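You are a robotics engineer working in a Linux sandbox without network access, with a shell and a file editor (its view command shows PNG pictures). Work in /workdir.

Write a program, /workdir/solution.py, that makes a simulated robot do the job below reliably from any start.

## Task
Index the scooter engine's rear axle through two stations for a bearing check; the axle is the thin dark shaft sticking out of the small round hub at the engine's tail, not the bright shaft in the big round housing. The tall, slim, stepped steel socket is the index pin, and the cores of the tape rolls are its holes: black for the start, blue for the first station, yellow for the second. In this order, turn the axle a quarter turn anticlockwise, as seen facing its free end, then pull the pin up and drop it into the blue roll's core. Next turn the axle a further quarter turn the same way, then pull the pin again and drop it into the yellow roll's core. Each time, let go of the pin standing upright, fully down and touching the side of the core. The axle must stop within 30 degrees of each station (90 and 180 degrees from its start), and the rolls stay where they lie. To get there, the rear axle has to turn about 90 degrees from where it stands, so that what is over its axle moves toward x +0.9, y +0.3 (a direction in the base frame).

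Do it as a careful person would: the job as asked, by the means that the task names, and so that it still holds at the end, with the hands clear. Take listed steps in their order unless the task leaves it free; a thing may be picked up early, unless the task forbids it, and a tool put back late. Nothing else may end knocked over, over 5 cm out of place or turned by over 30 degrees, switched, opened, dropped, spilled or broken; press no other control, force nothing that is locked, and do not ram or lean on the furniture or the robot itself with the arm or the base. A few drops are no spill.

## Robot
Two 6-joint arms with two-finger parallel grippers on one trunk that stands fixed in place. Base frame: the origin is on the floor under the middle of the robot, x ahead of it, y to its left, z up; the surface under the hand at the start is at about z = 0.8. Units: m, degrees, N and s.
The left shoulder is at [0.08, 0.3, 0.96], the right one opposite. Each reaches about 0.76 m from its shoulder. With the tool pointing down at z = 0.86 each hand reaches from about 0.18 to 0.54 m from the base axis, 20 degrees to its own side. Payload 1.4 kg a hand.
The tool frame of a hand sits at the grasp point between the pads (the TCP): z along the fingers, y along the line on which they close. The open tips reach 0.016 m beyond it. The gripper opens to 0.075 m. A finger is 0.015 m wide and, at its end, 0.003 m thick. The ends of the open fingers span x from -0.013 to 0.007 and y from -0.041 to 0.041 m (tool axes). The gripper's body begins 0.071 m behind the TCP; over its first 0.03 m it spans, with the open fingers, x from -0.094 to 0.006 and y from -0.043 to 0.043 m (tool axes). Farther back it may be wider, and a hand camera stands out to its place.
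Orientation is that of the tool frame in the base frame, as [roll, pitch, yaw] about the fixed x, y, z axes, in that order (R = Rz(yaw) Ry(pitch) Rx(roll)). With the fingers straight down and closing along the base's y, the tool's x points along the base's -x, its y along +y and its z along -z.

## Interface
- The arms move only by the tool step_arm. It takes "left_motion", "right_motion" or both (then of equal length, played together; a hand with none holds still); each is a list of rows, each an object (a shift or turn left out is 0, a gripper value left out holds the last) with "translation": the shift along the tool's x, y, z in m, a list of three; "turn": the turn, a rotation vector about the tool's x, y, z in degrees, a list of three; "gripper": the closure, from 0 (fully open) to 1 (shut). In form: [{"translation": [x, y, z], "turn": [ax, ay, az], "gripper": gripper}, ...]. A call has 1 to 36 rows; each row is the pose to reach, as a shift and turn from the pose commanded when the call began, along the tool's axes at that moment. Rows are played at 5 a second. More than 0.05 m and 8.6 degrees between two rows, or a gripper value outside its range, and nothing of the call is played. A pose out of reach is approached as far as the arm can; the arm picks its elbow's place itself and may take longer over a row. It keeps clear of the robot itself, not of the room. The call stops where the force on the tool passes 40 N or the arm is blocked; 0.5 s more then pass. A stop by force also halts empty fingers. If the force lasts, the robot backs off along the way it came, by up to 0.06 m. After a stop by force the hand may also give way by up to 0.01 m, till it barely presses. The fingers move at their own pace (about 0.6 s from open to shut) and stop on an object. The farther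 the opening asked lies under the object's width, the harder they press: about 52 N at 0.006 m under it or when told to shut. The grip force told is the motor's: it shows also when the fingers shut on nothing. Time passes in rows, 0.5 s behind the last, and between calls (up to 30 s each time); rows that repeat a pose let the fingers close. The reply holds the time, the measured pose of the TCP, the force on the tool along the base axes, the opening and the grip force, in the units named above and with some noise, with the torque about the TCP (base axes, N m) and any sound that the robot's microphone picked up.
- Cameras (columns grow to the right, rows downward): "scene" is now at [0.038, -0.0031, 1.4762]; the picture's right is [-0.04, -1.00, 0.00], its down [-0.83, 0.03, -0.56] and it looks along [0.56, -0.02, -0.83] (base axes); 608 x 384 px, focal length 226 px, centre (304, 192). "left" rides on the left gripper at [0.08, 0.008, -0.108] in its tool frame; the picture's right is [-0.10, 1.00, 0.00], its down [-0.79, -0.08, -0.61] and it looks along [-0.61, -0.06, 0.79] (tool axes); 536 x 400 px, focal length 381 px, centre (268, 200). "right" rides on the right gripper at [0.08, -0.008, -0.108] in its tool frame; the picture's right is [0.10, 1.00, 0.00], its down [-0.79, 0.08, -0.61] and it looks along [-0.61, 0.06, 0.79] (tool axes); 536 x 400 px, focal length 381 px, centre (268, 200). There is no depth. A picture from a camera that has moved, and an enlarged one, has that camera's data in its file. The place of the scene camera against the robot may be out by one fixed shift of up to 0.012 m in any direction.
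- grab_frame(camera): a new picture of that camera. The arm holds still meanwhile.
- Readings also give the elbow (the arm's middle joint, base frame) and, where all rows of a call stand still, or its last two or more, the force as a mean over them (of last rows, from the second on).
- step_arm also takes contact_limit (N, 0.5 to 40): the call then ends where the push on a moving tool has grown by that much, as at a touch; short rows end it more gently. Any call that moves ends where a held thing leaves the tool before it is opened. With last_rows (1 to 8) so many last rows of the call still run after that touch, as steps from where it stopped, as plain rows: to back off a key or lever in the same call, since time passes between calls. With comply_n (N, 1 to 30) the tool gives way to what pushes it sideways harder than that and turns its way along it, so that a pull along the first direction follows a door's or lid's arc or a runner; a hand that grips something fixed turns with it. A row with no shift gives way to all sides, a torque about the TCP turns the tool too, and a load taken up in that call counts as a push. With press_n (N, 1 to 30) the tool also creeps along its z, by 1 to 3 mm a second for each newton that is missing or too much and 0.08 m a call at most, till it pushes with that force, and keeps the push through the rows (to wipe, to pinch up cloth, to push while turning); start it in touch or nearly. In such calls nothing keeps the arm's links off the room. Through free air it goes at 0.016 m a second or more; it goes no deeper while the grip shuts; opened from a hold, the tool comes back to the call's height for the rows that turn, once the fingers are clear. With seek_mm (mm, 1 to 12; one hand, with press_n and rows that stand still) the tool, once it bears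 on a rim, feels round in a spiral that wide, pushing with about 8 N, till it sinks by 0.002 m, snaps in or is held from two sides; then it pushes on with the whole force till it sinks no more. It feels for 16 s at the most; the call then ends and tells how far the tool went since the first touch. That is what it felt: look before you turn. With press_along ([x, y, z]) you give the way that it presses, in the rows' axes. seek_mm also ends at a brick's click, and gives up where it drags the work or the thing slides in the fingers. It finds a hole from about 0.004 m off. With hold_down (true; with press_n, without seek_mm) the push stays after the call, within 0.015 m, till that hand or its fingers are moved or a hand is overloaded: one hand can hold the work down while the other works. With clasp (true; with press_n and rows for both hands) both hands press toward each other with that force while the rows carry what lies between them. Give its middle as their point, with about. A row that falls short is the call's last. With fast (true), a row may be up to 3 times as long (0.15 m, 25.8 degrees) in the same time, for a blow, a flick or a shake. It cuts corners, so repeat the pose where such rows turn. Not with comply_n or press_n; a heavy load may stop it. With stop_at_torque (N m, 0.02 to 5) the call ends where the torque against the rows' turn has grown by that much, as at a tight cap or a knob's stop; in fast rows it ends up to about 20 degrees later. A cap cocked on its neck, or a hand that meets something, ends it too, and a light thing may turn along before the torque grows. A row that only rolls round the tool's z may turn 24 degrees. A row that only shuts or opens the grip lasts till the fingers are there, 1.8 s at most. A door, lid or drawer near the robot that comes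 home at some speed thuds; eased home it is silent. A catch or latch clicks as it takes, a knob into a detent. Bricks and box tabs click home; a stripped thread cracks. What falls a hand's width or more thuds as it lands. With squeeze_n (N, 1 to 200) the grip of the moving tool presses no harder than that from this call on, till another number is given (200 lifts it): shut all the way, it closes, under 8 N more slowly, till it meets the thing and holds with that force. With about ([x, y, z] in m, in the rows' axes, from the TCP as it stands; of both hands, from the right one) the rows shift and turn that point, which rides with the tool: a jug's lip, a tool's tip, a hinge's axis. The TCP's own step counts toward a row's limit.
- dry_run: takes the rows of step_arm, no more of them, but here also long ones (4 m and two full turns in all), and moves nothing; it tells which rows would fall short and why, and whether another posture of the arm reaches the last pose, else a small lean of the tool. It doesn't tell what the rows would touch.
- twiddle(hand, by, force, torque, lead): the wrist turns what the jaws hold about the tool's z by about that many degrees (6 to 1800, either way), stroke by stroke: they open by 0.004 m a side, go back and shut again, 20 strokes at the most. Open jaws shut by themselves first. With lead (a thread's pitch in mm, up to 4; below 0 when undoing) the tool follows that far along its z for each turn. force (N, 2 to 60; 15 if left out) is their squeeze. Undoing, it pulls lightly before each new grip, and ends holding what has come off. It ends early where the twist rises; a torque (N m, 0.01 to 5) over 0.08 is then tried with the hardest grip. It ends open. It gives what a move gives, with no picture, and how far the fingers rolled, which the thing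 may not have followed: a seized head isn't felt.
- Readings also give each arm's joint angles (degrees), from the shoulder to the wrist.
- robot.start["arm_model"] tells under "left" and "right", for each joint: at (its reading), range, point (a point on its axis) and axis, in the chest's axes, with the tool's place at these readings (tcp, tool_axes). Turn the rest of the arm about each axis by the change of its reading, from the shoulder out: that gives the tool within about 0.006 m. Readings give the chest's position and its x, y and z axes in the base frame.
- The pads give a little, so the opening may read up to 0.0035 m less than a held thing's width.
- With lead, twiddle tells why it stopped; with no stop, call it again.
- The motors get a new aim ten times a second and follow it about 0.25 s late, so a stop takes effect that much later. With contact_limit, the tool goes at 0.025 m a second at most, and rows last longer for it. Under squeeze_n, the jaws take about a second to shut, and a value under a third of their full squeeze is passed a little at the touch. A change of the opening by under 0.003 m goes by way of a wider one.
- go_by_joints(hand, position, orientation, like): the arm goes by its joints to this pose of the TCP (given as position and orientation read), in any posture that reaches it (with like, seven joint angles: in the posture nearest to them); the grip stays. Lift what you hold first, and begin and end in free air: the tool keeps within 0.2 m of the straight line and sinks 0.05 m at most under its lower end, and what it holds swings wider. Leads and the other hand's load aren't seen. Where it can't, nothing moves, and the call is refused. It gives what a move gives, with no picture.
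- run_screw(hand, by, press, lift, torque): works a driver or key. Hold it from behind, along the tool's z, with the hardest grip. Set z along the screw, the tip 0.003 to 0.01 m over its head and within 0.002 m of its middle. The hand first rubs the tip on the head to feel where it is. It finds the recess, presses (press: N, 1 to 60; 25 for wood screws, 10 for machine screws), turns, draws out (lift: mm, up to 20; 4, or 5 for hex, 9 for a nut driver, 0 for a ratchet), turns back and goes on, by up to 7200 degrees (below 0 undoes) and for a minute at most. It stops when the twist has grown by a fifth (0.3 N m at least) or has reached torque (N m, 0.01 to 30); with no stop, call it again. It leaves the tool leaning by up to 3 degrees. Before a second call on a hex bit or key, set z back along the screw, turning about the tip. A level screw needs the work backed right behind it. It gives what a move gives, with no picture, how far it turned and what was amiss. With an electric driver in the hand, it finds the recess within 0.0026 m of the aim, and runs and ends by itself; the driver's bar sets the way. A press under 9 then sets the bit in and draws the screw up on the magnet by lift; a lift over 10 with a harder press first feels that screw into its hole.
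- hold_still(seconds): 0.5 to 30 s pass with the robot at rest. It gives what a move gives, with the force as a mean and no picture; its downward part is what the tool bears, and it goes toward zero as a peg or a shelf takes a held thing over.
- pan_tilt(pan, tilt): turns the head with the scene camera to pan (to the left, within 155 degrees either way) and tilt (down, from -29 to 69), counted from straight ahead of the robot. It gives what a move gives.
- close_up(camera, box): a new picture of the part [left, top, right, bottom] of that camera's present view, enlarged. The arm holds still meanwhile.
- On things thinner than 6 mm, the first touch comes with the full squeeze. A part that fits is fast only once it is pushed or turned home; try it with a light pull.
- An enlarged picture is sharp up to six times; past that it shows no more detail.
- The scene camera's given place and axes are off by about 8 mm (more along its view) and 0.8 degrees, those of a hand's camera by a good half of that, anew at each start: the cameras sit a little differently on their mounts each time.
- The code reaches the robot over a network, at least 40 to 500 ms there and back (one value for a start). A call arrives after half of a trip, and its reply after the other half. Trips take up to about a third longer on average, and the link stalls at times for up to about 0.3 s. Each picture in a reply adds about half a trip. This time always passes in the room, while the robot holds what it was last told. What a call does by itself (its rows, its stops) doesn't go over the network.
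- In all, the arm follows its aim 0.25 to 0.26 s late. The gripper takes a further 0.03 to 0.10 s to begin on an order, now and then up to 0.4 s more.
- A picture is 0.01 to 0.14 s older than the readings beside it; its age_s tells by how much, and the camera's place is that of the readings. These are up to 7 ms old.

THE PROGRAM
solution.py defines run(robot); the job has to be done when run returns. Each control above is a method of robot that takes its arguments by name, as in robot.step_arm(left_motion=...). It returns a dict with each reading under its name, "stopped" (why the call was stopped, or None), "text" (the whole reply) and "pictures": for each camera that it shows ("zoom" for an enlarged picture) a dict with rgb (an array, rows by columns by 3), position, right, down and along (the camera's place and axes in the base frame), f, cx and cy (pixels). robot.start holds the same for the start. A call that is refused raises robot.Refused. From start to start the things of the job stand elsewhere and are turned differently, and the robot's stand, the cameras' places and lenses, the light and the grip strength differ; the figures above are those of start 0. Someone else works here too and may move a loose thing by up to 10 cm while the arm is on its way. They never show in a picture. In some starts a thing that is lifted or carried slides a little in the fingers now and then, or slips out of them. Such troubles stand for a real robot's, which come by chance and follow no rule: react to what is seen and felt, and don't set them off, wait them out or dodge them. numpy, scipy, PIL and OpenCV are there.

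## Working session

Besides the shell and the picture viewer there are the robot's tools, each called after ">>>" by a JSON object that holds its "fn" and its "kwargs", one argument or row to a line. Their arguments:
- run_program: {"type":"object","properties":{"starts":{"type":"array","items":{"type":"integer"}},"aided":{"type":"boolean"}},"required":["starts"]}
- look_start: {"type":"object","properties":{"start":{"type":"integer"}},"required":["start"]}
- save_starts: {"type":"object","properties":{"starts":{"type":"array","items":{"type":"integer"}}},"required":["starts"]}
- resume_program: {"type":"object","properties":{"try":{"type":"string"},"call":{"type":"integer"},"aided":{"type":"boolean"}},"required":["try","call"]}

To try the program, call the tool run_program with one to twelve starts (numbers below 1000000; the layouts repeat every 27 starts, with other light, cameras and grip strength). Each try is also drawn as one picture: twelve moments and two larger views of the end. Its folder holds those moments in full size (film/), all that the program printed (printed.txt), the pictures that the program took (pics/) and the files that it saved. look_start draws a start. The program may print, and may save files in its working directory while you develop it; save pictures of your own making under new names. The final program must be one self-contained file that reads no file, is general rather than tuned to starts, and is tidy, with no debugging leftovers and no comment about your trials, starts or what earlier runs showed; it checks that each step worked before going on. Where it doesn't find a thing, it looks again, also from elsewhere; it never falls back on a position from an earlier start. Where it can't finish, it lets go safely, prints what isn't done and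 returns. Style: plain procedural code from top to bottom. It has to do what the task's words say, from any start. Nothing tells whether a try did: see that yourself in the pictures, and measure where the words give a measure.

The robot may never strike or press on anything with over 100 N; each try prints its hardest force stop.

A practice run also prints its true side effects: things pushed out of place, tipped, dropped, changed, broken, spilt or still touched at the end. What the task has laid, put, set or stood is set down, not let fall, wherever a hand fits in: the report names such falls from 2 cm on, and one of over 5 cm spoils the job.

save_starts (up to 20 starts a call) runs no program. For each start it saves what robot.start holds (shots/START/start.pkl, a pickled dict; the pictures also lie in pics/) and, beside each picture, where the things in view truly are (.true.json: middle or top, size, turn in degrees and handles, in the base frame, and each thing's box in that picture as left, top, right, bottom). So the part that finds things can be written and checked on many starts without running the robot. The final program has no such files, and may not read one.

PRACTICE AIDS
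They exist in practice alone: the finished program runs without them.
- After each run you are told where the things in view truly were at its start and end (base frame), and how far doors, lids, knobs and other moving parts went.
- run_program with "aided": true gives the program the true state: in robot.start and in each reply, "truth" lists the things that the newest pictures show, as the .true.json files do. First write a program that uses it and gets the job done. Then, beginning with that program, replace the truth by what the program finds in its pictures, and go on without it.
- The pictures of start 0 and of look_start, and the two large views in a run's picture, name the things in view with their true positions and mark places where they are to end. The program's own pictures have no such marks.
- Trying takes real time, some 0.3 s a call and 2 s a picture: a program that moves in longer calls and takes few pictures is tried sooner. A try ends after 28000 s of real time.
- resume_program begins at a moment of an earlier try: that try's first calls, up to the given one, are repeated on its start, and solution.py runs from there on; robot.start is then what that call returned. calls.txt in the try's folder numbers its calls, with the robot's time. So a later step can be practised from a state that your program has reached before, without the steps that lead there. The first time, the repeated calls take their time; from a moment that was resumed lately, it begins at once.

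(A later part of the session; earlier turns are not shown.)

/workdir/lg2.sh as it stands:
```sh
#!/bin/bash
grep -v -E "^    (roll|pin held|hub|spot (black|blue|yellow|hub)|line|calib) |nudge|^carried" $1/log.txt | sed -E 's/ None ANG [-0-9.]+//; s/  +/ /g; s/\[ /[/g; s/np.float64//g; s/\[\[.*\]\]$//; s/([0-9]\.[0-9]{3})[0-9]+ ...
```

>>> {"fn": "run_program", "kwargs": {
  "starts": [118,119,120,121,122,123],
  "aided": true
}}

```text
start 118: the program ran to its end; ended at 183 s after 167 calls; force stops 0; side effects: none; picture: runs/030_start118/film.png
truly, at the start (base frame, m): rear axle middle [0.708, -0.187, 0.909], turned to 0.0 degrees (shut 0.0, open 360.0); deep socket middle [0.4, 0.15, 0.84], turned -90.0 degrees; insulating tape middle [0.377, 0.056, 0.809], turned 38.0 degrees; insulating tape middle [0.299, -0.11, 0.809], turned -173.0 degrees; centre stand middle [0.362, -0.356, 0.905], turned to -0.0 degrees (shut 85.0, open 0.0); short string of old sealant middle [0.461, -0.348, 0.802]; long string of old sealant middle [0.454, -0.353, 0.802]; insulating tape middle [0.4, 0.15, 0.809], turned -90.0 degrees; grey hose middle [0.534, -0.108, 0.844]; grease brush middle [0.58, 0.24, 0.808], turned 2.0 degrees; water pump pliers middle [0.581, -0.334, 0.809], turned -90.0 degrees; gearbox cover middle [0.547, 0.439, 0.807], turned -86.0 degrees; pliers handle middle [0.578, -0.318, 0.81], turned to -0.0 degrees (shut -3.0, open 28.0); piston middle [0.62, 0.29, 0.823], turned -70.0 degrees; scooter engine middle [0.581, -0.376, 1.034], turned -161.0 degrees; carburettor float bowl middle [0.65, 0.37, 0.813], turned -78.0 degrees
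truly, at the end (base frame, m): rear axle middle [0.708, -0.187, 0.909], turned to 0.0 degrees (shut 0.0, open 360.0); deep socket middle [0.298, -0.11, 0.84], turned -123.0 degrees; insulating tape middle [0.387, 0.07, 0.809], turned 35.0 degrees; insulating tape middle [0.293, -0.113, 0.809], turned -172.0 degrees; centre stand middle [0.362, -0.356, 0.905], turned to -0.0 degrees (shut 85.0, open 0.0); crankcase bolt middle [0.406, -0.333, 1.082], turned -161.0 degrees; engine spark plug middle [0.354, -0.396, 1.173], turned to 0.0 degrees (shut 0.0, open 360.0); lighter middle [0.279, -0.537, 0.834], turned -165.0 degrees; crankshaft middle [0.463, -0.278, 1.063], turned to 0.0 degrees (shut 0.0, open 360.0); crankcase bolt middle [0.452, -0.307, 1.145], turned -161.0 degrees; long string of old sealant middle [0.454, -0.353, 0.802]; crankcase bolt middle [0.505, -0.291, 1.102], turned -161.0 degrees; crankcase bolt middle [0.485, -0.332, 1.182], turned -161.0 degrees; short string of old sealant middle [0.461, -0.348, 0.802]; insulating tape middle [0.398, 0.151, 0.809], turned -90.0 degrees; ratchet middle [0.388, -0.622, 0.811], turned 129.0 degrees
truly, parts that move: rear axle turns from 0 (shut) to 360 (open) degrees: 0 at the start, 0 to 0 on the way, 0 at the end; centre stand turns from 85 (shut) to 0 (open) degrees: -0 at the start, -0 to -0 on the way, -0 at the end; pliers handle turns from -3 (shut) to 28 (open) degrees: -0 at the start, -0 to -0 on the way, -0 at the end; engine spark plug turns from 0 (shut) to 360 (open) degrees: 0 at the start, 0 to 0 on the way, 0 at the end; battery pack latch turns from 0 (shut) to 14 (open) degrees: -0 at the start, -0 to -0 on the way, -0 at the end; crankshaft turns from 0 (shut) to 360 (open) degrees: 0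 at the start, 0 to 0 on the way, 0 at the end
Done.

start 119: the program ran to its end; ended at 566 s after 338 calls; force stops 0; side effects: none; picture: runs/030_start119/film.png
truly, at the start (base frame, m): rear axle middle [0.708, -0.087, 0.909], turned to 0.0 degrees (shut 0.0, open 360.0); deep socket middle [0.4, 0.25, 0.84], turned -90.0 degrees; insulating tape middle [0.362, 0.097, 0.809], turned 116.0 degrees; insulating tape middle [0.36, -0.008, 0.809], turned -27.0 degrees; lighter flint wheel middle [0.276, -0.437, 0.865], turned to -0.0 degrees (shut 0.0, open 360.0); lighter gas key middle [0.271, -0.439, 0.859], slid to -0.0 (shut 0.0, open 0.003); lighter middle [0.279, -0.437, 0.834], turned -165.0 degrees; engine spark plug middle [0.354, -0.296, 1.173], turned to 0.0 degrees (shut 0.0, open 360.0); insulating tape middle [0.4, 0.25, 0.809], turned -90.0 degrees; clear box lid middle [0.331, -0.603, 0.854], turned to 69.0 degrees (shut 0.0, open 170.0); centre stand middle [0.362, -0.256, 0.905], turned to -0.0 degrees (shut 85.0, open 0.0); ratchet middle [0.388, -0.522, 0.811], turned 129.0 degrees; crankcase bolt middle [0.406, -0.233, 1.082], turned -161.0 degrees; clear plastic box middle [0.313, -0.62, 0.811], turned 132.0 degrees; ratchet socket middle [0.447, -0.565, 0.811], turned to 0.0 degrees (shut 0.0, open 360.0); crankcase bolt middle [0.452, -0.207, 1.145], turned -161.0 degrees
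truly, at the end (base frame, m): rear axle middle [0.708, -0.087, 0.909], turned to 0.0 degrees (shut 0.0, open 360.0); deep socket middle [0.363, -0.006, 0.84], turned 138.0 degrees; insulating tape middle [0.357, 0.102, 0.809], turned 115.0 degrees; insulating tape middle [0.359, -0.009, 0.809], turned -30.0 degrees; lighter flint wheel middle [0.276, -0.437, 0.865], turned to -0.0 degrees (shut 0.0, open 360.0); lighter gas key middle [0.271, -0.439, 0.859], slid to -0.0 (shut 0.0, open 0.003); lighter middle [0.279, -0.437, 0.834], turned -165.0 degrees; centre stand middle [0.362, -0.256, 0.905], turned to -0.0 degrees (shut 85.0, open 0.0); engine spark plug middle [0.354, -0.296, 1.173], turned to 0.0 degrees (shut 0.0, open 360.0); crankcase bolt middle [0.406, -0.233, 1.082], turned -161.0 degrees; insulating tape middle [0.399, 0.25, 0.809], turned -90.0 degrees; clear box lid middle [0.331, -0.603, 0.854], turned to 69.0 degrees (shut 0.0, open 170.0); ratchet middle [0.388, -0.522, 0.811], turned 129.0 degrees; crankcase bolt middle [0.452, -0.207, 1.145], turned -161.0 degrees; crankshaft middle [0.464, -0.178, 1.063], turned to 0.0 degrees (shut 0.0, open 360.0); clear plastic box middle [0.313, -0.62, 0.811], turned 132.0 degrees
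truly, parts that move: rear axle turns from 0 (shut) to 360 (open) degrees: 0 at the start, 0 to 0 on the way, 0 at the end; lighter flint wheel turns from 0 (shut) to 360 (open) degrees: -0 at the start, -0 to -0 on the way, -0 at the end; lighter gas key slides from 0 (shut) to 3 (open) mm: -0 at the start, -0 to -0 on the way, -0 at the end; engine spark plug turns from 0 (shut) to 360 (open) degrees: 0 at the start, 0 to 0 on the way, 0 at the end; clear box lid turns from 0 (shut) to 170 (open) degrees: 69 at the start, 69 to 69 on the way, 69 at the end; centre stand turns from 85 (shut) to 0 (open) degrees: -0 at the start, -0 to -0 on the way, -0 at the end; ratchet socket turns from 0 (shut) to 360 (open) degrees: 0 at the start, 0 to 0 on the way, 0 at the end; crankshaft turns from 0 (shut) to 360 (open) degrees: 0 at the start, 0 to 0 on the way, 0 at the end
Trouble: the pin has slipped out of the fingers
Trouble: the pin has slipped out of the fingers
Done.

start 120: the program ran to its end; ended at 254 s after 108 calls; force stops 0; side effects: none; picture: runs/030_start120/film.png
truly, at the start (base frame, m): rear axle middle [0.708, -0.137, 0.909], turned to 0.0 degrees (shut 0.0, open 360.0); deep socket middle [0.4, 0.2, 0.84], turned -90.0 degrees; insulating tape middle [0.426, 0.087, 0.809], turned -120.0 degrees; insulating tape middle [0.384, -0.023, 0.809], turned -77.0 degrees; lighter flint wheel middle [0.276, -0.487, 0.865], turned to -0.0 degrees (shut 0.0, open 360.0); lighter gas key middle [0.271, -0.489, 0.859], slid to -0.0 (shut 0.0, open 0.003); engine spark plug middle [0.354, -0.346, 1.173], turned to 0.0 degrees (shut 0.0, open 360.0); lighter middle [0.279, -0.487, 0.834], turned -165.0 degrees; centre stand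 middle [0.362, -0.306, 0.905], turned to -0.0 degrees (shut 85.0, open 0.0); crankcase bolt middle [0.406, -0.283, 1.082], turned -161.0 degrees; insulating tape middle [0.4, 0.2, 0.809], turned -90.0 degrees; clear box lid middle [0.331, -0.653, 0.854], turned to 69.0 degrees (shut 0.0, open 170.0); ratchet middle [0.388, -0.572, 0.811], turned 129.0 degrees; crankcase bolt middle [0.452, -0.257, 1.145], turned -161.0 degrees; crankshaft middle [0.464, -0.228, 1.063], turned to 0.0 degrees (shut 0.0, open 360.0); clear plastic box middle [0.313, -0.67, 0.811], turned 132.0 degrees
truly, at the end (base frame, m): rear axle middle [0.708, -0.137, 0.909], turned to 0.0 degrees (shut 0.0, open 360.0); deep socket middle [0.45, 0.084, 0.838], turned -104.0 degrees; insulating tape middle [0.432, 0.086, 0.809], turned -121.0 degrees; insulating tape middle [0.384, -0.023, 0.809], turned -77.0 degrees; centre stand middle [0.362, -0.306, 0.905], turned to -0.0 degrees (shut 85.0, open 0.0); lighter flint wheel middle [0.276, -0.487, 0.865], turned to -0.0 degrees (shut 0.0, open 360.0); lighter gas key middle [0.271, -0.489, 0.859], slid to -0.0 (shut 0.0, open 0.003); engine spark plug middle [0.354, -0.346, 1.173], turned to 0.0 degrees (shut 0.0, open 360.0); lighter middle [0.279, -0.487, 0.834], turned -165.0 degrees; crankcase bolt middle [0.406, -0.283, 1.082], turned -161.0 degrees; crankshaft middle [0.464, -0.228, 1.063], turned to 0.0 degrees (shut 0.0, open 360.0); crankcase bolt middle [0.452, -0.257, 1.145], turned -161.0 degrees; insulating tape middle [0.398, 0.201, 0.809], turned -90.0 degrees; long string of old sealant middle [0.454, -0.303, 0.802]; short string of old sealant middle [0.461, -0.298, 0.802]; crankcase bolt middle [0.505, -0.241, 1.102], turned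 -161.0 degrees
truly, parts that move: rear axle turns from 0 (shut) to 360 (open) degrees: 0 at the start, 0 to 0 on the way, 0 at the end; lighter flint wheel turns from 0 (shut) to 360 (open) degrees: -0 at the start, -0 to -0 on the way, -0 at the end; lighter gas key slides from 0 (shut) to 3 (open) mm: -0 at the start, -0 to -0 on the way, -0 at the end; engine spark plug turns from 0 (shut) to 360 (open) degrees: 0 at the start, 0 to 0 on the way, 0 at the end; centre stand turns from 85 (shut) to 0 (open) degrees: -0 at the start, -0 to -0 on the way, -0 at the end; clear box lid turns from 0 (shut) to 170 (open) degrees: 69 at the start, 69 to 69 on the way, 69 at the end; crankshaft turns from 0 (shut) to 360 (open) degrees: 0 at the start, 0 to 0 on the way, 0 at the end
Trouble: the pin has slipped out of the fingers
Trouble: the left arm was stopped on its way
Trouble: the left arm was stopped on its way
Trouble: the left arm was stopped on its way
Trouble: the left arm was stopped on its way
Not done: moving the pin to the blue roll, turning the axle to the second station, moving the pin to the yellow roll

start 121: the program ran to its end; ended at 274 s after 194 calls; force stops 0; side effects: none; picture: runs/030_start121/film.png
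truly, at the start (base frame, m): rear axle middle [0.708, -0.137, 0.909], turned to 0.0 degrees (shut 0.0, open 360.0); deep socket middle [0.4, 0.2, 0.84], turned -90.0 degrees; insulating tape middle [0.425, 0.047, 0.809], turned -84.0 degrees; insulating tape middle [0.346, -0.043, 0.809], turned -8.0 degrees; lighter flint wheel middle [0.276, -0.487, 0.865], turned to -0.0 degrees (shut 0.0, open 360.0); lighter gas key middle [0.271, -0.489, 0.859], slid to -0.0 (shut 0.0, open 0.003); lighter middle [0.279, -0.487, 0.834], turned -165.0 degrees; engine spark plug middle [0.354, -0.346, 1.173], turned to 0.0 degrees (shut 0.0, open 360.0); centre stand middle [0.362, -0.306, 0.905], turned to -0.0 degrees (shut 85.0, open 0.0); crankcase bolt middle [0.406, -0.283, 1.082], turned -161.0 degrees; insulating tape middle [0.4, 0.2, 0.809], turned -90.0 degrees; clear box lid middle [0.331, -0.653, 0.854], turned to 69.0 degrees (shut 0.0, open 170.0); ratchet middle [0.388, -0.572, 0.811], turned 129.0 degrees; crankcase bolt middle [0.452, -0.257, 1.145], turned -161.0 degrees; clear plastic box middle [0.313, -0.67, 0.811], turned 132.0 degrees; crankshaft middle [0.464, -0.228, 1.063], turned to 0.0 degrees (shut 0.0, open 360.0)
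truly, at the end (base frame, m): rear axle middle [0.708, -0.137, 0.909], turned to 0.0 degrees (shut 0.0, open 360.0); deep socket middle [0.361, -0.074, 0.831], turned -165.0 degrees; insulating tape middle [0.426, 0.047, 0.809], turned -83.0 degrees; insulating tape middle [0.35, -0.047, 0.809], turned -8.0 degrees; lighter flint wheel middle [0.276, -0.487, 0.865], turned to -0.0 degrees (shut 0.0, open 360.0); lighter gas key middle [0.271, -0.489, 0.859], slid to -0.0 (shut 0.0, open 0.003); centre stand middle [0.362, -0.306, 0.905], turned to -0.0 degrees (shut 85.0, open 0.0); lighter middle [0.279, -0.487, 0.834], turned -165.0 degrees; engine spark plug middle [0.354, -0.346, 1.173], turned to 0.0 degrees (shut 0.0, open 360.0); crankshaft middle [0.464, -0.228, 1.063], turned to 0.0 degrees (shut 0.0, open 360.0); insulating tape middle [0.4, 0.2, 0.809], turned -90.0 degrees; long string of old sealant middle [0.454, -0.303, 0.802]; ratchet middle [0.388, -0.572, 0.811], turned 129.0 degrees; short string of old sealant middle [0.461, -0.298, 0.802]; crankcase bolt middle [0.485, -0.282, 1.182], turned -161.0 degrees; clear plastic box middle [0.313, -0.67, 0.811], turned 132.0 degrees
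truly, parts that move: rear axle turns from 0 (shut) to 360 (open) degrees: 0 at the start, 0 to 0 on the way, 0 at the end; lighter flint wheel turns from 0 (shut) to 360 (open) degrees: -0 at the start, -0 to -0 on the way, -0 at the end; lighter gas key slides from 0 (shut) to 3 (open) mm: -0 at the start, -0 to -0 on the way, -0 at the end; engine spark plug turns from 0 (shut) to 360 (open) degrees: 0 at the start, 0 to 0 on the way, 0 at the end; centre stand turns from 85 (shut) to 0 (open) degrees: -0 at the start, -0 to -0 on the way, -0 at the end; clear box lid turns from 0 (shut) to 170 (open) degrees: 69 at the start, 69 to 69 on the way, 69 at the end; crankshaft turns from 0 (shut) to 360 (open) degrees: 0 at the start, 0 to 0 on the way, 0 at the end; ratchet reversing lever turns from -25 (shut) to 25 (open) degrees: 25 at the start, 25 to 25 on the way, 25 at the end
Trouble: the pin has slipped out of the fingers
Trouble: the hand met something at the fallen pin
Trouble: the left arm was stopped on its way
Trouble: the left arm was stopped on its way
Trouble: the left arm was stopped on its way
Not done: moving the pin to the yellow roll

start 122: the program ran to its end; ended at 157 s after 122 calls; force stops 0; side effects: none; picture: runs/030_start122/film.png
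truly, at the start (base frame, m): rear axle middle [0.708, -0.137, 0.909], turned to 0.0 degrees (shut 0.0, open 360.0); deep socket middle [0.4, 0.2, 0.84], turned -90.0 degrees; insulating tape middle [0.343, 0.106, 0.809], turned -162.0 degrees; insulating tape middle [0.39, -0.057, 0.809], turned -94.0 degrees; lighter flint wheel middle [0.276, -0.487, 0.865], turned to -0.0 degrees (shut 0.0, open 360.0); lighter gas key middle [0.271, -0.489, 0.859], slid to -0.0 (shut 0.0, open 0.003); lighter middle [0.279, -0.487, 0.834], turned -165.0 degrees; engine spark plug middle [0.354, -0.346, 1.173], turned to 0.0 degrees (shut 0.0, open 360.0); centre stand middle [0.362, -0.306, 0.905], turned to -0.0 degrees (shut 85.0, open 0.0); crankcase bolt middle [0.406, -0.283, 1.082], turned -161.0 degrees; insulating tape middle [0.4, 0.2, 0.809], turned -90.0 degrees; clear box lid middle [0.331, -0.653, 0.854], turned to 69.0 degrees (shut 0.0, open 170.0); ratchet middle [0.388, -0.572, 0.811], turned 129.0 degrees; clear plastic box middle [0.313, -0.67, 0.811], turned 132.0 degrees; crankcase bolt middle [0.452, -0.257, 1.145], turned -161.0 degrees; crankshaft middle [0.464, -0.228, 1.063], turned to 0.0 degrees (shut 0.0, open 360.0)
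truly, at the end (base frame, m): rear axle middle [0.708, -0.137, 0.909], turned to 0.0 degrees (shut 0.0, open 360.0); deep socket middle [0.394, -0.055, 0.84], turned -125.0 degrees; insulating tape middle [0.343, 0.11, 0.809], turned -163.0 degrees; insulating tape middle [0.39, -0.058, 0.809], turned -93.0 degrees; lighter flint wheel middle [0.276, -0.487, 0.865], turned to -0.0 degrees (shut 0.0, open 360.0); lighter gas key middle [0.271, -0.489, 0.859], slid to -0.0 (shut 0.0, open 0.003); centre stand middle [0.362, -0.306, 0.905], turned to -0.0 degrees (shut 85.0, open 0.0); lighter middle [0.279, -0.487, 0.834], turned -165.0 degrees; engine spark plug middle [0.354, -0.346, 1.173], turned to 0.0 degrees (shut 0.0, open 360.0); crankcase bolt middle [0.406, -0.283, 1.082], turned -161.0 degrees; crankshaft middle [0.464, -0.228, 1.063], turned to 0.0 degrees (shut 0.0, open 360.0); crankcase bolt middle [0.452, -0.257, 1.145], turned -161.0 degrees; insulating tape middle [0.398, 0.2, 0.809], turned -90.0 degrees; long string of old sealant middle [0.454, -0.303, 0.802]; ratchet middle [0.388, -0.572, 0.811], turned 129.0 degrees; short string of old sealant middle [0.461, -0.298, 0.802]
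truly, parts that move: rear axle turns from 0 (shut) to 360 (open) degrees: 0 at the start, 0 to 0 on the way, 0 at the end; lighter flint wheel turns from 0 (shut) to 360 (open) degrees: -0 at the start, -0 to -0 on the way, -0 at the end; lighter gas key slides from 0 (shut) to 3 (open) mm: -0 at the start, -0 to -0 on the way, -0 at the end; engine spark plug turns from 0 (shut) to 360 (open) degrees: 0 at the start, 0 to 0 on the way, 0 at the end; centre stand turns from 85 (shut) to 0 (open) degrees: -0 at the start, -0 to -0 on the way, -0 at the end; clear box lid turns from 0 (shut) to 170 (open) degrees: 69 at the start, 69 to 69 on the way, 69 at the end; crankshaft turns from 0 (shut) to 360 (open) degrees: 0 at the start, 0 to 0 on the way, 0 at the end; ratchet reversing lever turns from -25 (shut) to 25 (open) degrees: 25 at the start, 25 to 25 on the way, 25 at the end
Done.

start 123: the program ran to its end; ended at 178 s after 86 calls; force stops 0; side effects: deep socket on the floor; picture: runs/030_start123/film.png
truly, at the start (base frame, m): rear axle middle [0.758, -0.187, 0.909], turned to 0.0 degrees (shut 0.0, open 360.0); deep socket middle [0.45, 0.15, 0.84], turned -90.0 degrees; insulating tape middle [0.361, 0.046, 0.809], turned -27.0 degrees; insulating tape middle [0.381, -0.074, 0.809], turned 103.0 degrees; centre stand middle [0.412, -0.356, 0.905], turned to -0.0 degrees (shut 85.0, open 0.0); insulating tape middle [0.45, 0.15, 0.809], turned -90.0 degrees; long string of old sealant middle [0.504, -0.353, 0.802]; short string of old sealant middle [0.511, -0.348, 0.802]; grey hose middle [0.584, -0.108, 0.844]; water pump pliers middle [0.631, -0.334, 0.809], turned -90.0 degrees; grease brush middle [0.63,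 0.24, 0.808], turned 2.0 degrees; gearbox cover middle [0.597, 0.439, 0.807], turned -86.0 degrees; pliers handle middle [0.628, -0.318, 0.81], turned to -0.0 degrees (shut -3.0, open 28.0); piston middle [0.67, 0.29, 0.823], turned -70.0 degrees; crankcase bolt middle [0.555, -0.291, 1.102], turned -161.0 degrees; crankcase bolt middle [0.502, -0.307, 1.145], turned -161.0 degrees
truly, at the end (base frame, m): rear axle middle [0.758, -0.187, 0.909], turned to 0.0 degrees (shut 0.0, open 360.0); deep socket middle [0.283, 0.176, 0.012], turned 24.0 degrees; insulating tape middle [0.361, 0.046, 0.809], turned -27.0 degrees; insulating tape middle [0.381, -0.074, 0.809], turned 103.0 degrees; centre stand middle [0.412, -0.356, 0.905], turned to -0.0 degrees (shut 85.0, open 0.0); lighter flint wheel middle [0.326, -0.537, 0.865], turned to -0.0 degrees (shut 0.0, open 360.0); lighter gas key middle [0.321, -0.539, 0.859], slid to -0.0 (shut 0.0, open 0.003); engine spark plug middle [0.404, -0.396, 1.173], turned to 0.0 degrees (shut 0.0, open 360.0); crankcase bolt middle [0.456, -0.333, 1.082], turned -161.0 degrees; lighter middle [0.329, -0.537, 0.834], turned -165.0 degrees; crankshaft middle [0.514, -0.278, 1.063], turned to 0.0 degrees (shut 0.0, open 360.0); crankcase bolt middle [0.502, -0.307, 1.145], turned -161.0 degrees; crankcase bolt middle [0.555, -0.291, 1.102], turned -161.0 degrees; crankcase bolt middle [0.535, -0.332, 1.182], turned -161.0 degrees; ratchet middle [0.438, -0.622, 0.811], turned 129.0 degrees; insulating tape middle [0.446, 0.152, 0.809], turned -93.0 degrees
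truly, parts that move: rear axle turns from 0 (shut) to 360 (open) degrees: 0 at the start, 0 to 0 on the way, 0 at the end; centre stand turns from 85 (shut) to 0 (open) degrees: -0 at the start, -0 to -0 on the way, -0 at the end; pliers handle turns from -3 (shut) to 28 (open) degrees: -0 at the start, -0 to -0 on the way, -0 at the end; engine spark plug turns from 0 (shut) to 360 (open) degrees: 0 at the start, 0 to 0 on the way, 0 at the end; crankshaft turns from 0 (shut) to 360 (open) degrees: 0 at the start, 0 to 0 on the way, 0 at the end; clear box lid turns from 0 (shut) to 170 (open) degrees: 69 at the start, 69 to 69 on the way, 69 at the end; lighter flint wheel turns from 0 (shut) to 360 (open) degrees: -0 at the start, -0 to -0 on the way, -0 at the end; lighter gas key slides from 0 (shut) to 3 (open) mm: -0 at the start, -0 to -0 on the way, -0 at the end
Trouble: the pin has slipped out of the fingers
Trouble: the pin has fallen where no hand can take it
Trouble: the pin has fallen where no hand can take it
Trouble: the pin has fallen where no hand can take it
Trouble: the pin has fallen where no hand can take it
Not done: moving the pin to the blue roll, turning the axle to the second station, moving the pin to the yellow roll
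```

```bash
cd /workdir; for s in 118 119 120 121 122 123; do echo == $s; ./lg2.sh runs/030_start$s | grep -E "^DROP|TROUBLE|STOP|^ plan|^found|^ found|^near|^righted|^open|^ loose" | sed -E 's/ off \[.*\] F \[[^]]*\]//; s/namespace//' | cut -c1-200 | awk '!(/^ loose/ && ++n>6)' | head -24; done
```

```text
== 118
DROP 0 0.027 4 t 36.1 gap 0.023 52.7 [0.378, 0.1, 0.852] 8 
DROP 1 0.027 1 t 69.9 gap 0.023 53.2 [0.39, 0.072, 0.84] 2 
open t 73.2 gap 0.075 0.0 [0.391, 0.074, 0.84] 0 
open t 143.2 gap 0.075 0.3 [0.3, -0.109, 0.84] 0 
== 119
DROP 0 0.027 1 t 35.8 gap 0.0 39.3 [0.429, 0.17, 0.812] 90 
TROUBLE the pin has slipped out of the fingers
 found [389.8 184.7 818.6] [0.906 -0.415 -0.081] [[399.5 248.1 819. ]
found t 42.6 gap 0.075 0.1 [0.429, 0.17, 0.812] 90 
 plan (hand='left', azimuth=(-24.624), tilt=0, lean=(94.683), height=(0.008), aside=array([-0.002, -0.004, -0. ]), end_azimuth=(-109.267), end_lean=(94.683), room=45.0) [376.1 168.1
 loose 0.186 [427.5 172.2 809.4] [0.914 -0.404 -0.010] [1.5 4.1 -5.9]
near t 86.5 gap 0.038 0.2 [0.429, 0.17, 0.812] 90 
 loose 0.238 [427.7 169.8 809.9] [0.905 -0.423 -0.020] [0.2 -2.4 0.4]
near t 92.3 gap 0.038 0.1 [0.429, 0.17, 0.812] 90 
righted t 105.8 gap 0.023 53.1 [0.362, 0.133, 0.842] 96 
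open t 128.7 gap 0.039 0.1 [0.369, 0.137, 0.827] 66 
 found [382.3 170.4 811. ] [-0.331 -0.842 0.424] [[399.5 248.1 819. ]
found t 137.7 gap 0.075 0.1 [0.369, 0.137, 0.827] 66 
 plan (hand='left', azimuth=(-111.446), tilt=-16, lean=(64.891), height=0.066, aside=array([0., 0., 0.]), end_azimuth=(-96.908), end_lean=0, room=45.0) [344.1 180. 827.9]
 loose 0.17 [367.4 143. 826.7] [-0.323 -0.853 0.408] [-1.6 6.4 -1.3]
near t 184.3 gap 0.038 0.0 [0.369, 0.137, 0.827] 66 
 loose 0.252 [366.5 141.6 820. ] [-0.329 -0.878 0.346] [-1. -1.4 -6.6]
near t 190.2 gap 0.038 0.2 [0.369, 0.137, 0.827] 66 
righted t 203.9 gap 0.022 53.1 [0.345, 0.192, 0.875] 6 
open t 220.7 gap 0.075 0.0 [0.344, 0.194, 0.84] 0 
 found [346.3 194.2 800.2] [0.005 0.014 0.999] [[399.5 247.9 819. ]
found t 227.8 gap 0.075 0.0 [0.344, 0.194, 0.84] 0 
 loose 0.291 [344.8 195.4 834.4] [0.048 -0.009 0.998] [-1.7 0.7 -5.6]
 loose 0.301 [345.6 195.1 834.2] [0.045 -0.019 0.998] [0.7 -0.3 -0.2]
== 120
DROP 0 0.05 4 t 50.6 gap 0.0 41.5 [0.45, 0.084, 0.838] 41 
TROUBLE the pin has slipped out of the fingers
 found [443.6 66. 807.4] [0.605 -0.073 0.792] [[414.1 180.7 819. ]
found t 59.1 gap 0.074 0.0 [0.45, 0.084, 0.838] 41 
 plan (hand='left', azimuth=(-6.938), tilt=16, lean=(37.585), height=0.066, aside=array([0., 0., 0.]), end_azimuth=(-76.381), end_lean=0, room=(37.351)) [516.1 50.1 839.1]
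STOP None ['left hand out of reach, approached as far as the arm can: row 18 (row 18: joint 4 at its end (1 is at the shoulder); short by 0.034 m and 3.0 degrees)']
TROUBLE the left arm was stopped on its way
 found [443.6 65.8 807.3] [0.601 -0.069 0.796] [[414.1 180.7 819. ]
found t 108.0 gap 0.074 0.0 [0.45, 0.084, 0.838] 41 
 plan (hand='left', azimuth=(-6.562), tilt=16, lean=(37.238), height=0.066, aside=array([0., 0., 0.]), end_azimuth=(-16.403), end_lean=0, room=(37.416)) [516. 50.1 839.2]
STOP None ['left hand out of reach, approached as far as the arm can: row 17 (row 17: joint 4 at its end (1 is at the shoulder); short by 0.008 m and 1.0 degrees)']
TROUBLE the left arm was stopped on its way
 found [443.1 65.8 807.6] [0.625 -0.056 0.777] [[414.1 180.7 819. ]
found t 156.9 gap 0.074 0.1 [0.45, 0.084, 0.838] 41 
 plan (hand='left', azimuth=(-5.126), tilt=16, lean=(38.929), height=0.066, aside=array([0., 0., 0.]), end_azimuth=(13.554), end_lean=0, room=(37.201)) [518.1 63.5 838.7]
STOP None ['left hand out of reach, approached as far as the arm can: row 18 (row 18: joint 4 at its end (1 is at the shoulder); short by 0.021 m and 2.0 degrees)']
TROUBLE the left arm was stopped on its way
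 found [443.6 66.1 807.4] [0.606 -0.080 0.791] [[414.1 180.7 819. ]
found t 205.1 gap 0.074 0.0 [0.45, 0.084, 0.838] 41 
 plan (hand='left', azimuth=(-7.531), tilt=16, lean=(37.714), height=0.066, aside=array([0., 0., 0.]), end_azimuth=(-91.372), end_lean=0, room=(37.337)) [516.1 50. 839. ]
STOP None ['left hand out of reach, approached as far as the arm can: row 17 (row 17: joint 4 at its end (1 is at the shoulder); short by 0.008 m and 1.0 degrees)']
TROUBLE the left arm was stopped on its way
== 121
DROP 0 0.027 1 t 26.1 gap 0.023 49.9 [0.397, 0.2, 0.863] 1 
open t 48.4 gap 0.075 0.0 [0.431, 0.051, 0.84] 0 
DROP 2 0.05 1 t 95.2 gap 0.0 34.5 [0.361, -0.074, 0.831] 90 
TROUBLE the pin has slipped out of the fingers
 found [508.4 274.2 809.1] [0.751 -0.067 0.656] [[405.6 193.5 819. ]
found t 103.6 gap 0.075 0.0 [0.361, -0.074, 0.831] 90 
 plan (hand='left', azimuth=(-5.148), tilt=0, lean=(48.962), height=(0.008), aside=array([0., 0., 0.]), end_azimuth=(-93.299), end_lean=(48.962), room=(17.436)) [488.4 271.4 835.4]
 loose 0.167 [555.6 293.3 807.5] [0.733 0.090 0.673] [17.2 21.8 -27.9]
near t 147.5 gap 0.038 0.0 [0.361, -0.074, 0.831] 90 
 loose 0.205 [566.4 290.7 791.8] [0.798 0.044 0.601] [10.8 -2.6 -15.6]
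TROUBLE the hand met something at the fallen pin
 found [508.3 274.2 809.3] [0.762 -0.075 0.642] [[405.6 193.5 819. ]
found t 161.8 gap 0.075 0.1 [0.361, -0.074, 0.831] 90 
 plan (hand='left', azimuth=(-5.619), tilt=0, lean=(50.008), height=(0.008), aside=array([0., 0., 0.]), end_azimuth=(-93.294), end_lean=(50.008), room=(17.462)) [488.7 271.2 835. ]
STOP None ['left hand out of reach, approached as far as the arm can: row 18 (row 18: joint 4 at its end (1 is at the shoulder); short by 0.022 m and 1.0 degrees)']
TROUBLE the left arm was stopped on its way
 found [599.1 283.7 811.6] [-0.947 -0.132 0.292] [[405.6 193.5 819. ]
found t 200.0 gap 0.075 0.0 [0.361, -0.074, 0.831] 90 
 plan (hand='left', azimuth=(7.987), tilt=40, lean=(-72.995), height=0.066, aside=array([-0., 0., 0.]), end_azimuth=(118.270), end_lean=0, room=(12.740)) [511.2 278.4 823.3]
STOP None ['left hand out of reach, approached as far as the arm can: row 16 (row 16: joint 4 at its end (1 is at the shoulder); short by 0.032 m and 2.0 degrees)']
TROUBLE the left arm was stopped on its way
 found [507.8 274.1 809.4] [0.775 -0.065 0.627] [[405.6 193.5 819. ]
found t 236.1 gap 0.075 0.0 [0.361, -0.074, 0.831] 90 
 plan (hand='left', azimuth=(-4.847), tilt=0, lean=(51.104), height=(0.008), aside=array([0., 0., 0.]), end_azimuth=(-93.308), end_lean=(51.104), room=(17.690)) [488.8 271.5 834.5]
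== 122
DROP 0 0.027 4 t 42.0 gap 0.023 51.3 [0.342, 0.106, 0.84] 0 
open t 46.8 gap 0.075 0.1 [0.342, 0.106, 0.84] 0 
open t 134.8 gap 0.075 0.1 [0.395, -0.054, 0.84] 0 
== 123
DROP 0 0.05 1 t 36.8 gap 0.0 42.7 [0.232, 0.1, 0.052] 117 
TROUBLE the pin has slipped out of the fingers
 found [759.3 -264.1 807.8] [0.639 0.087 0.763] [[430.5 138.4 819. ]
found t 44.0 gap 0.075 0.0 [0.283, 0.176, 0.012] 90 
 plan (hand='right', azimuth=(7.779), tilt=0, lean=(40.207), height=(0.008), aside=array([-0., 0., 0.]), end_azimuth=(-87.057), end_lean=(40.207), room=(-226.787)) [734.8 -260.6 838
TROUBLE the pin has fallen where no hand can take it
 found [760.1 -264.3 807.5] [0.613 0.098 0.783] [[430.5 138.4 819. ]
found t 44.0 gap 0.075 0.0 [0.283, 0.176, 0.012] 90 
 plan (hand='right', azimuth=(9.127), tilt=0, lean=(38.433), height=(0.008), aside=array([-0., 0., 0.]), end_azimuth=(-87.080), end_lean=(38.433), room=(-227.318)) [734.7 -260.3 838
TROUBLE the pin has fallen where no hand can take it
 found [667.3 209.8 842.9] [-0.909 0.121 -0.397 ] [[430.5 138.4 819. ]
found t 44.0 gap 0.075 0.0 [0.283, 0.176, 0.012] 90 
 plan (hand='left', azimuth=(-7.587), tilt=0, lean=(-113.391), height=(0.072), aside=array([0., 0., 0.]), end_azimuth=(-98.444), end_lean=(-113.391), room=(-66.426)) [581. 214.7 827
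TROUBLE the pin has fallen where no hand can take it
 found [922. -236.6 812.1] [-0.993 0.082 0.084] [[430.5 138.4 819. ]
found t 44.0 gap 0.075 0.0 [0.283, 0.176, 0.012] 90 
 plan (hand='right', azimuth=(-4.762), tilt=0, lean=(-85.147), height=(0.072), aside=array([0., 0., 0.]), end_azimuth=(-85.792), end_lean=(-85.147), room=(-313.830)) [832.2 -233.3 8
TROUBLE the pin has fallen where no hand can take it
```

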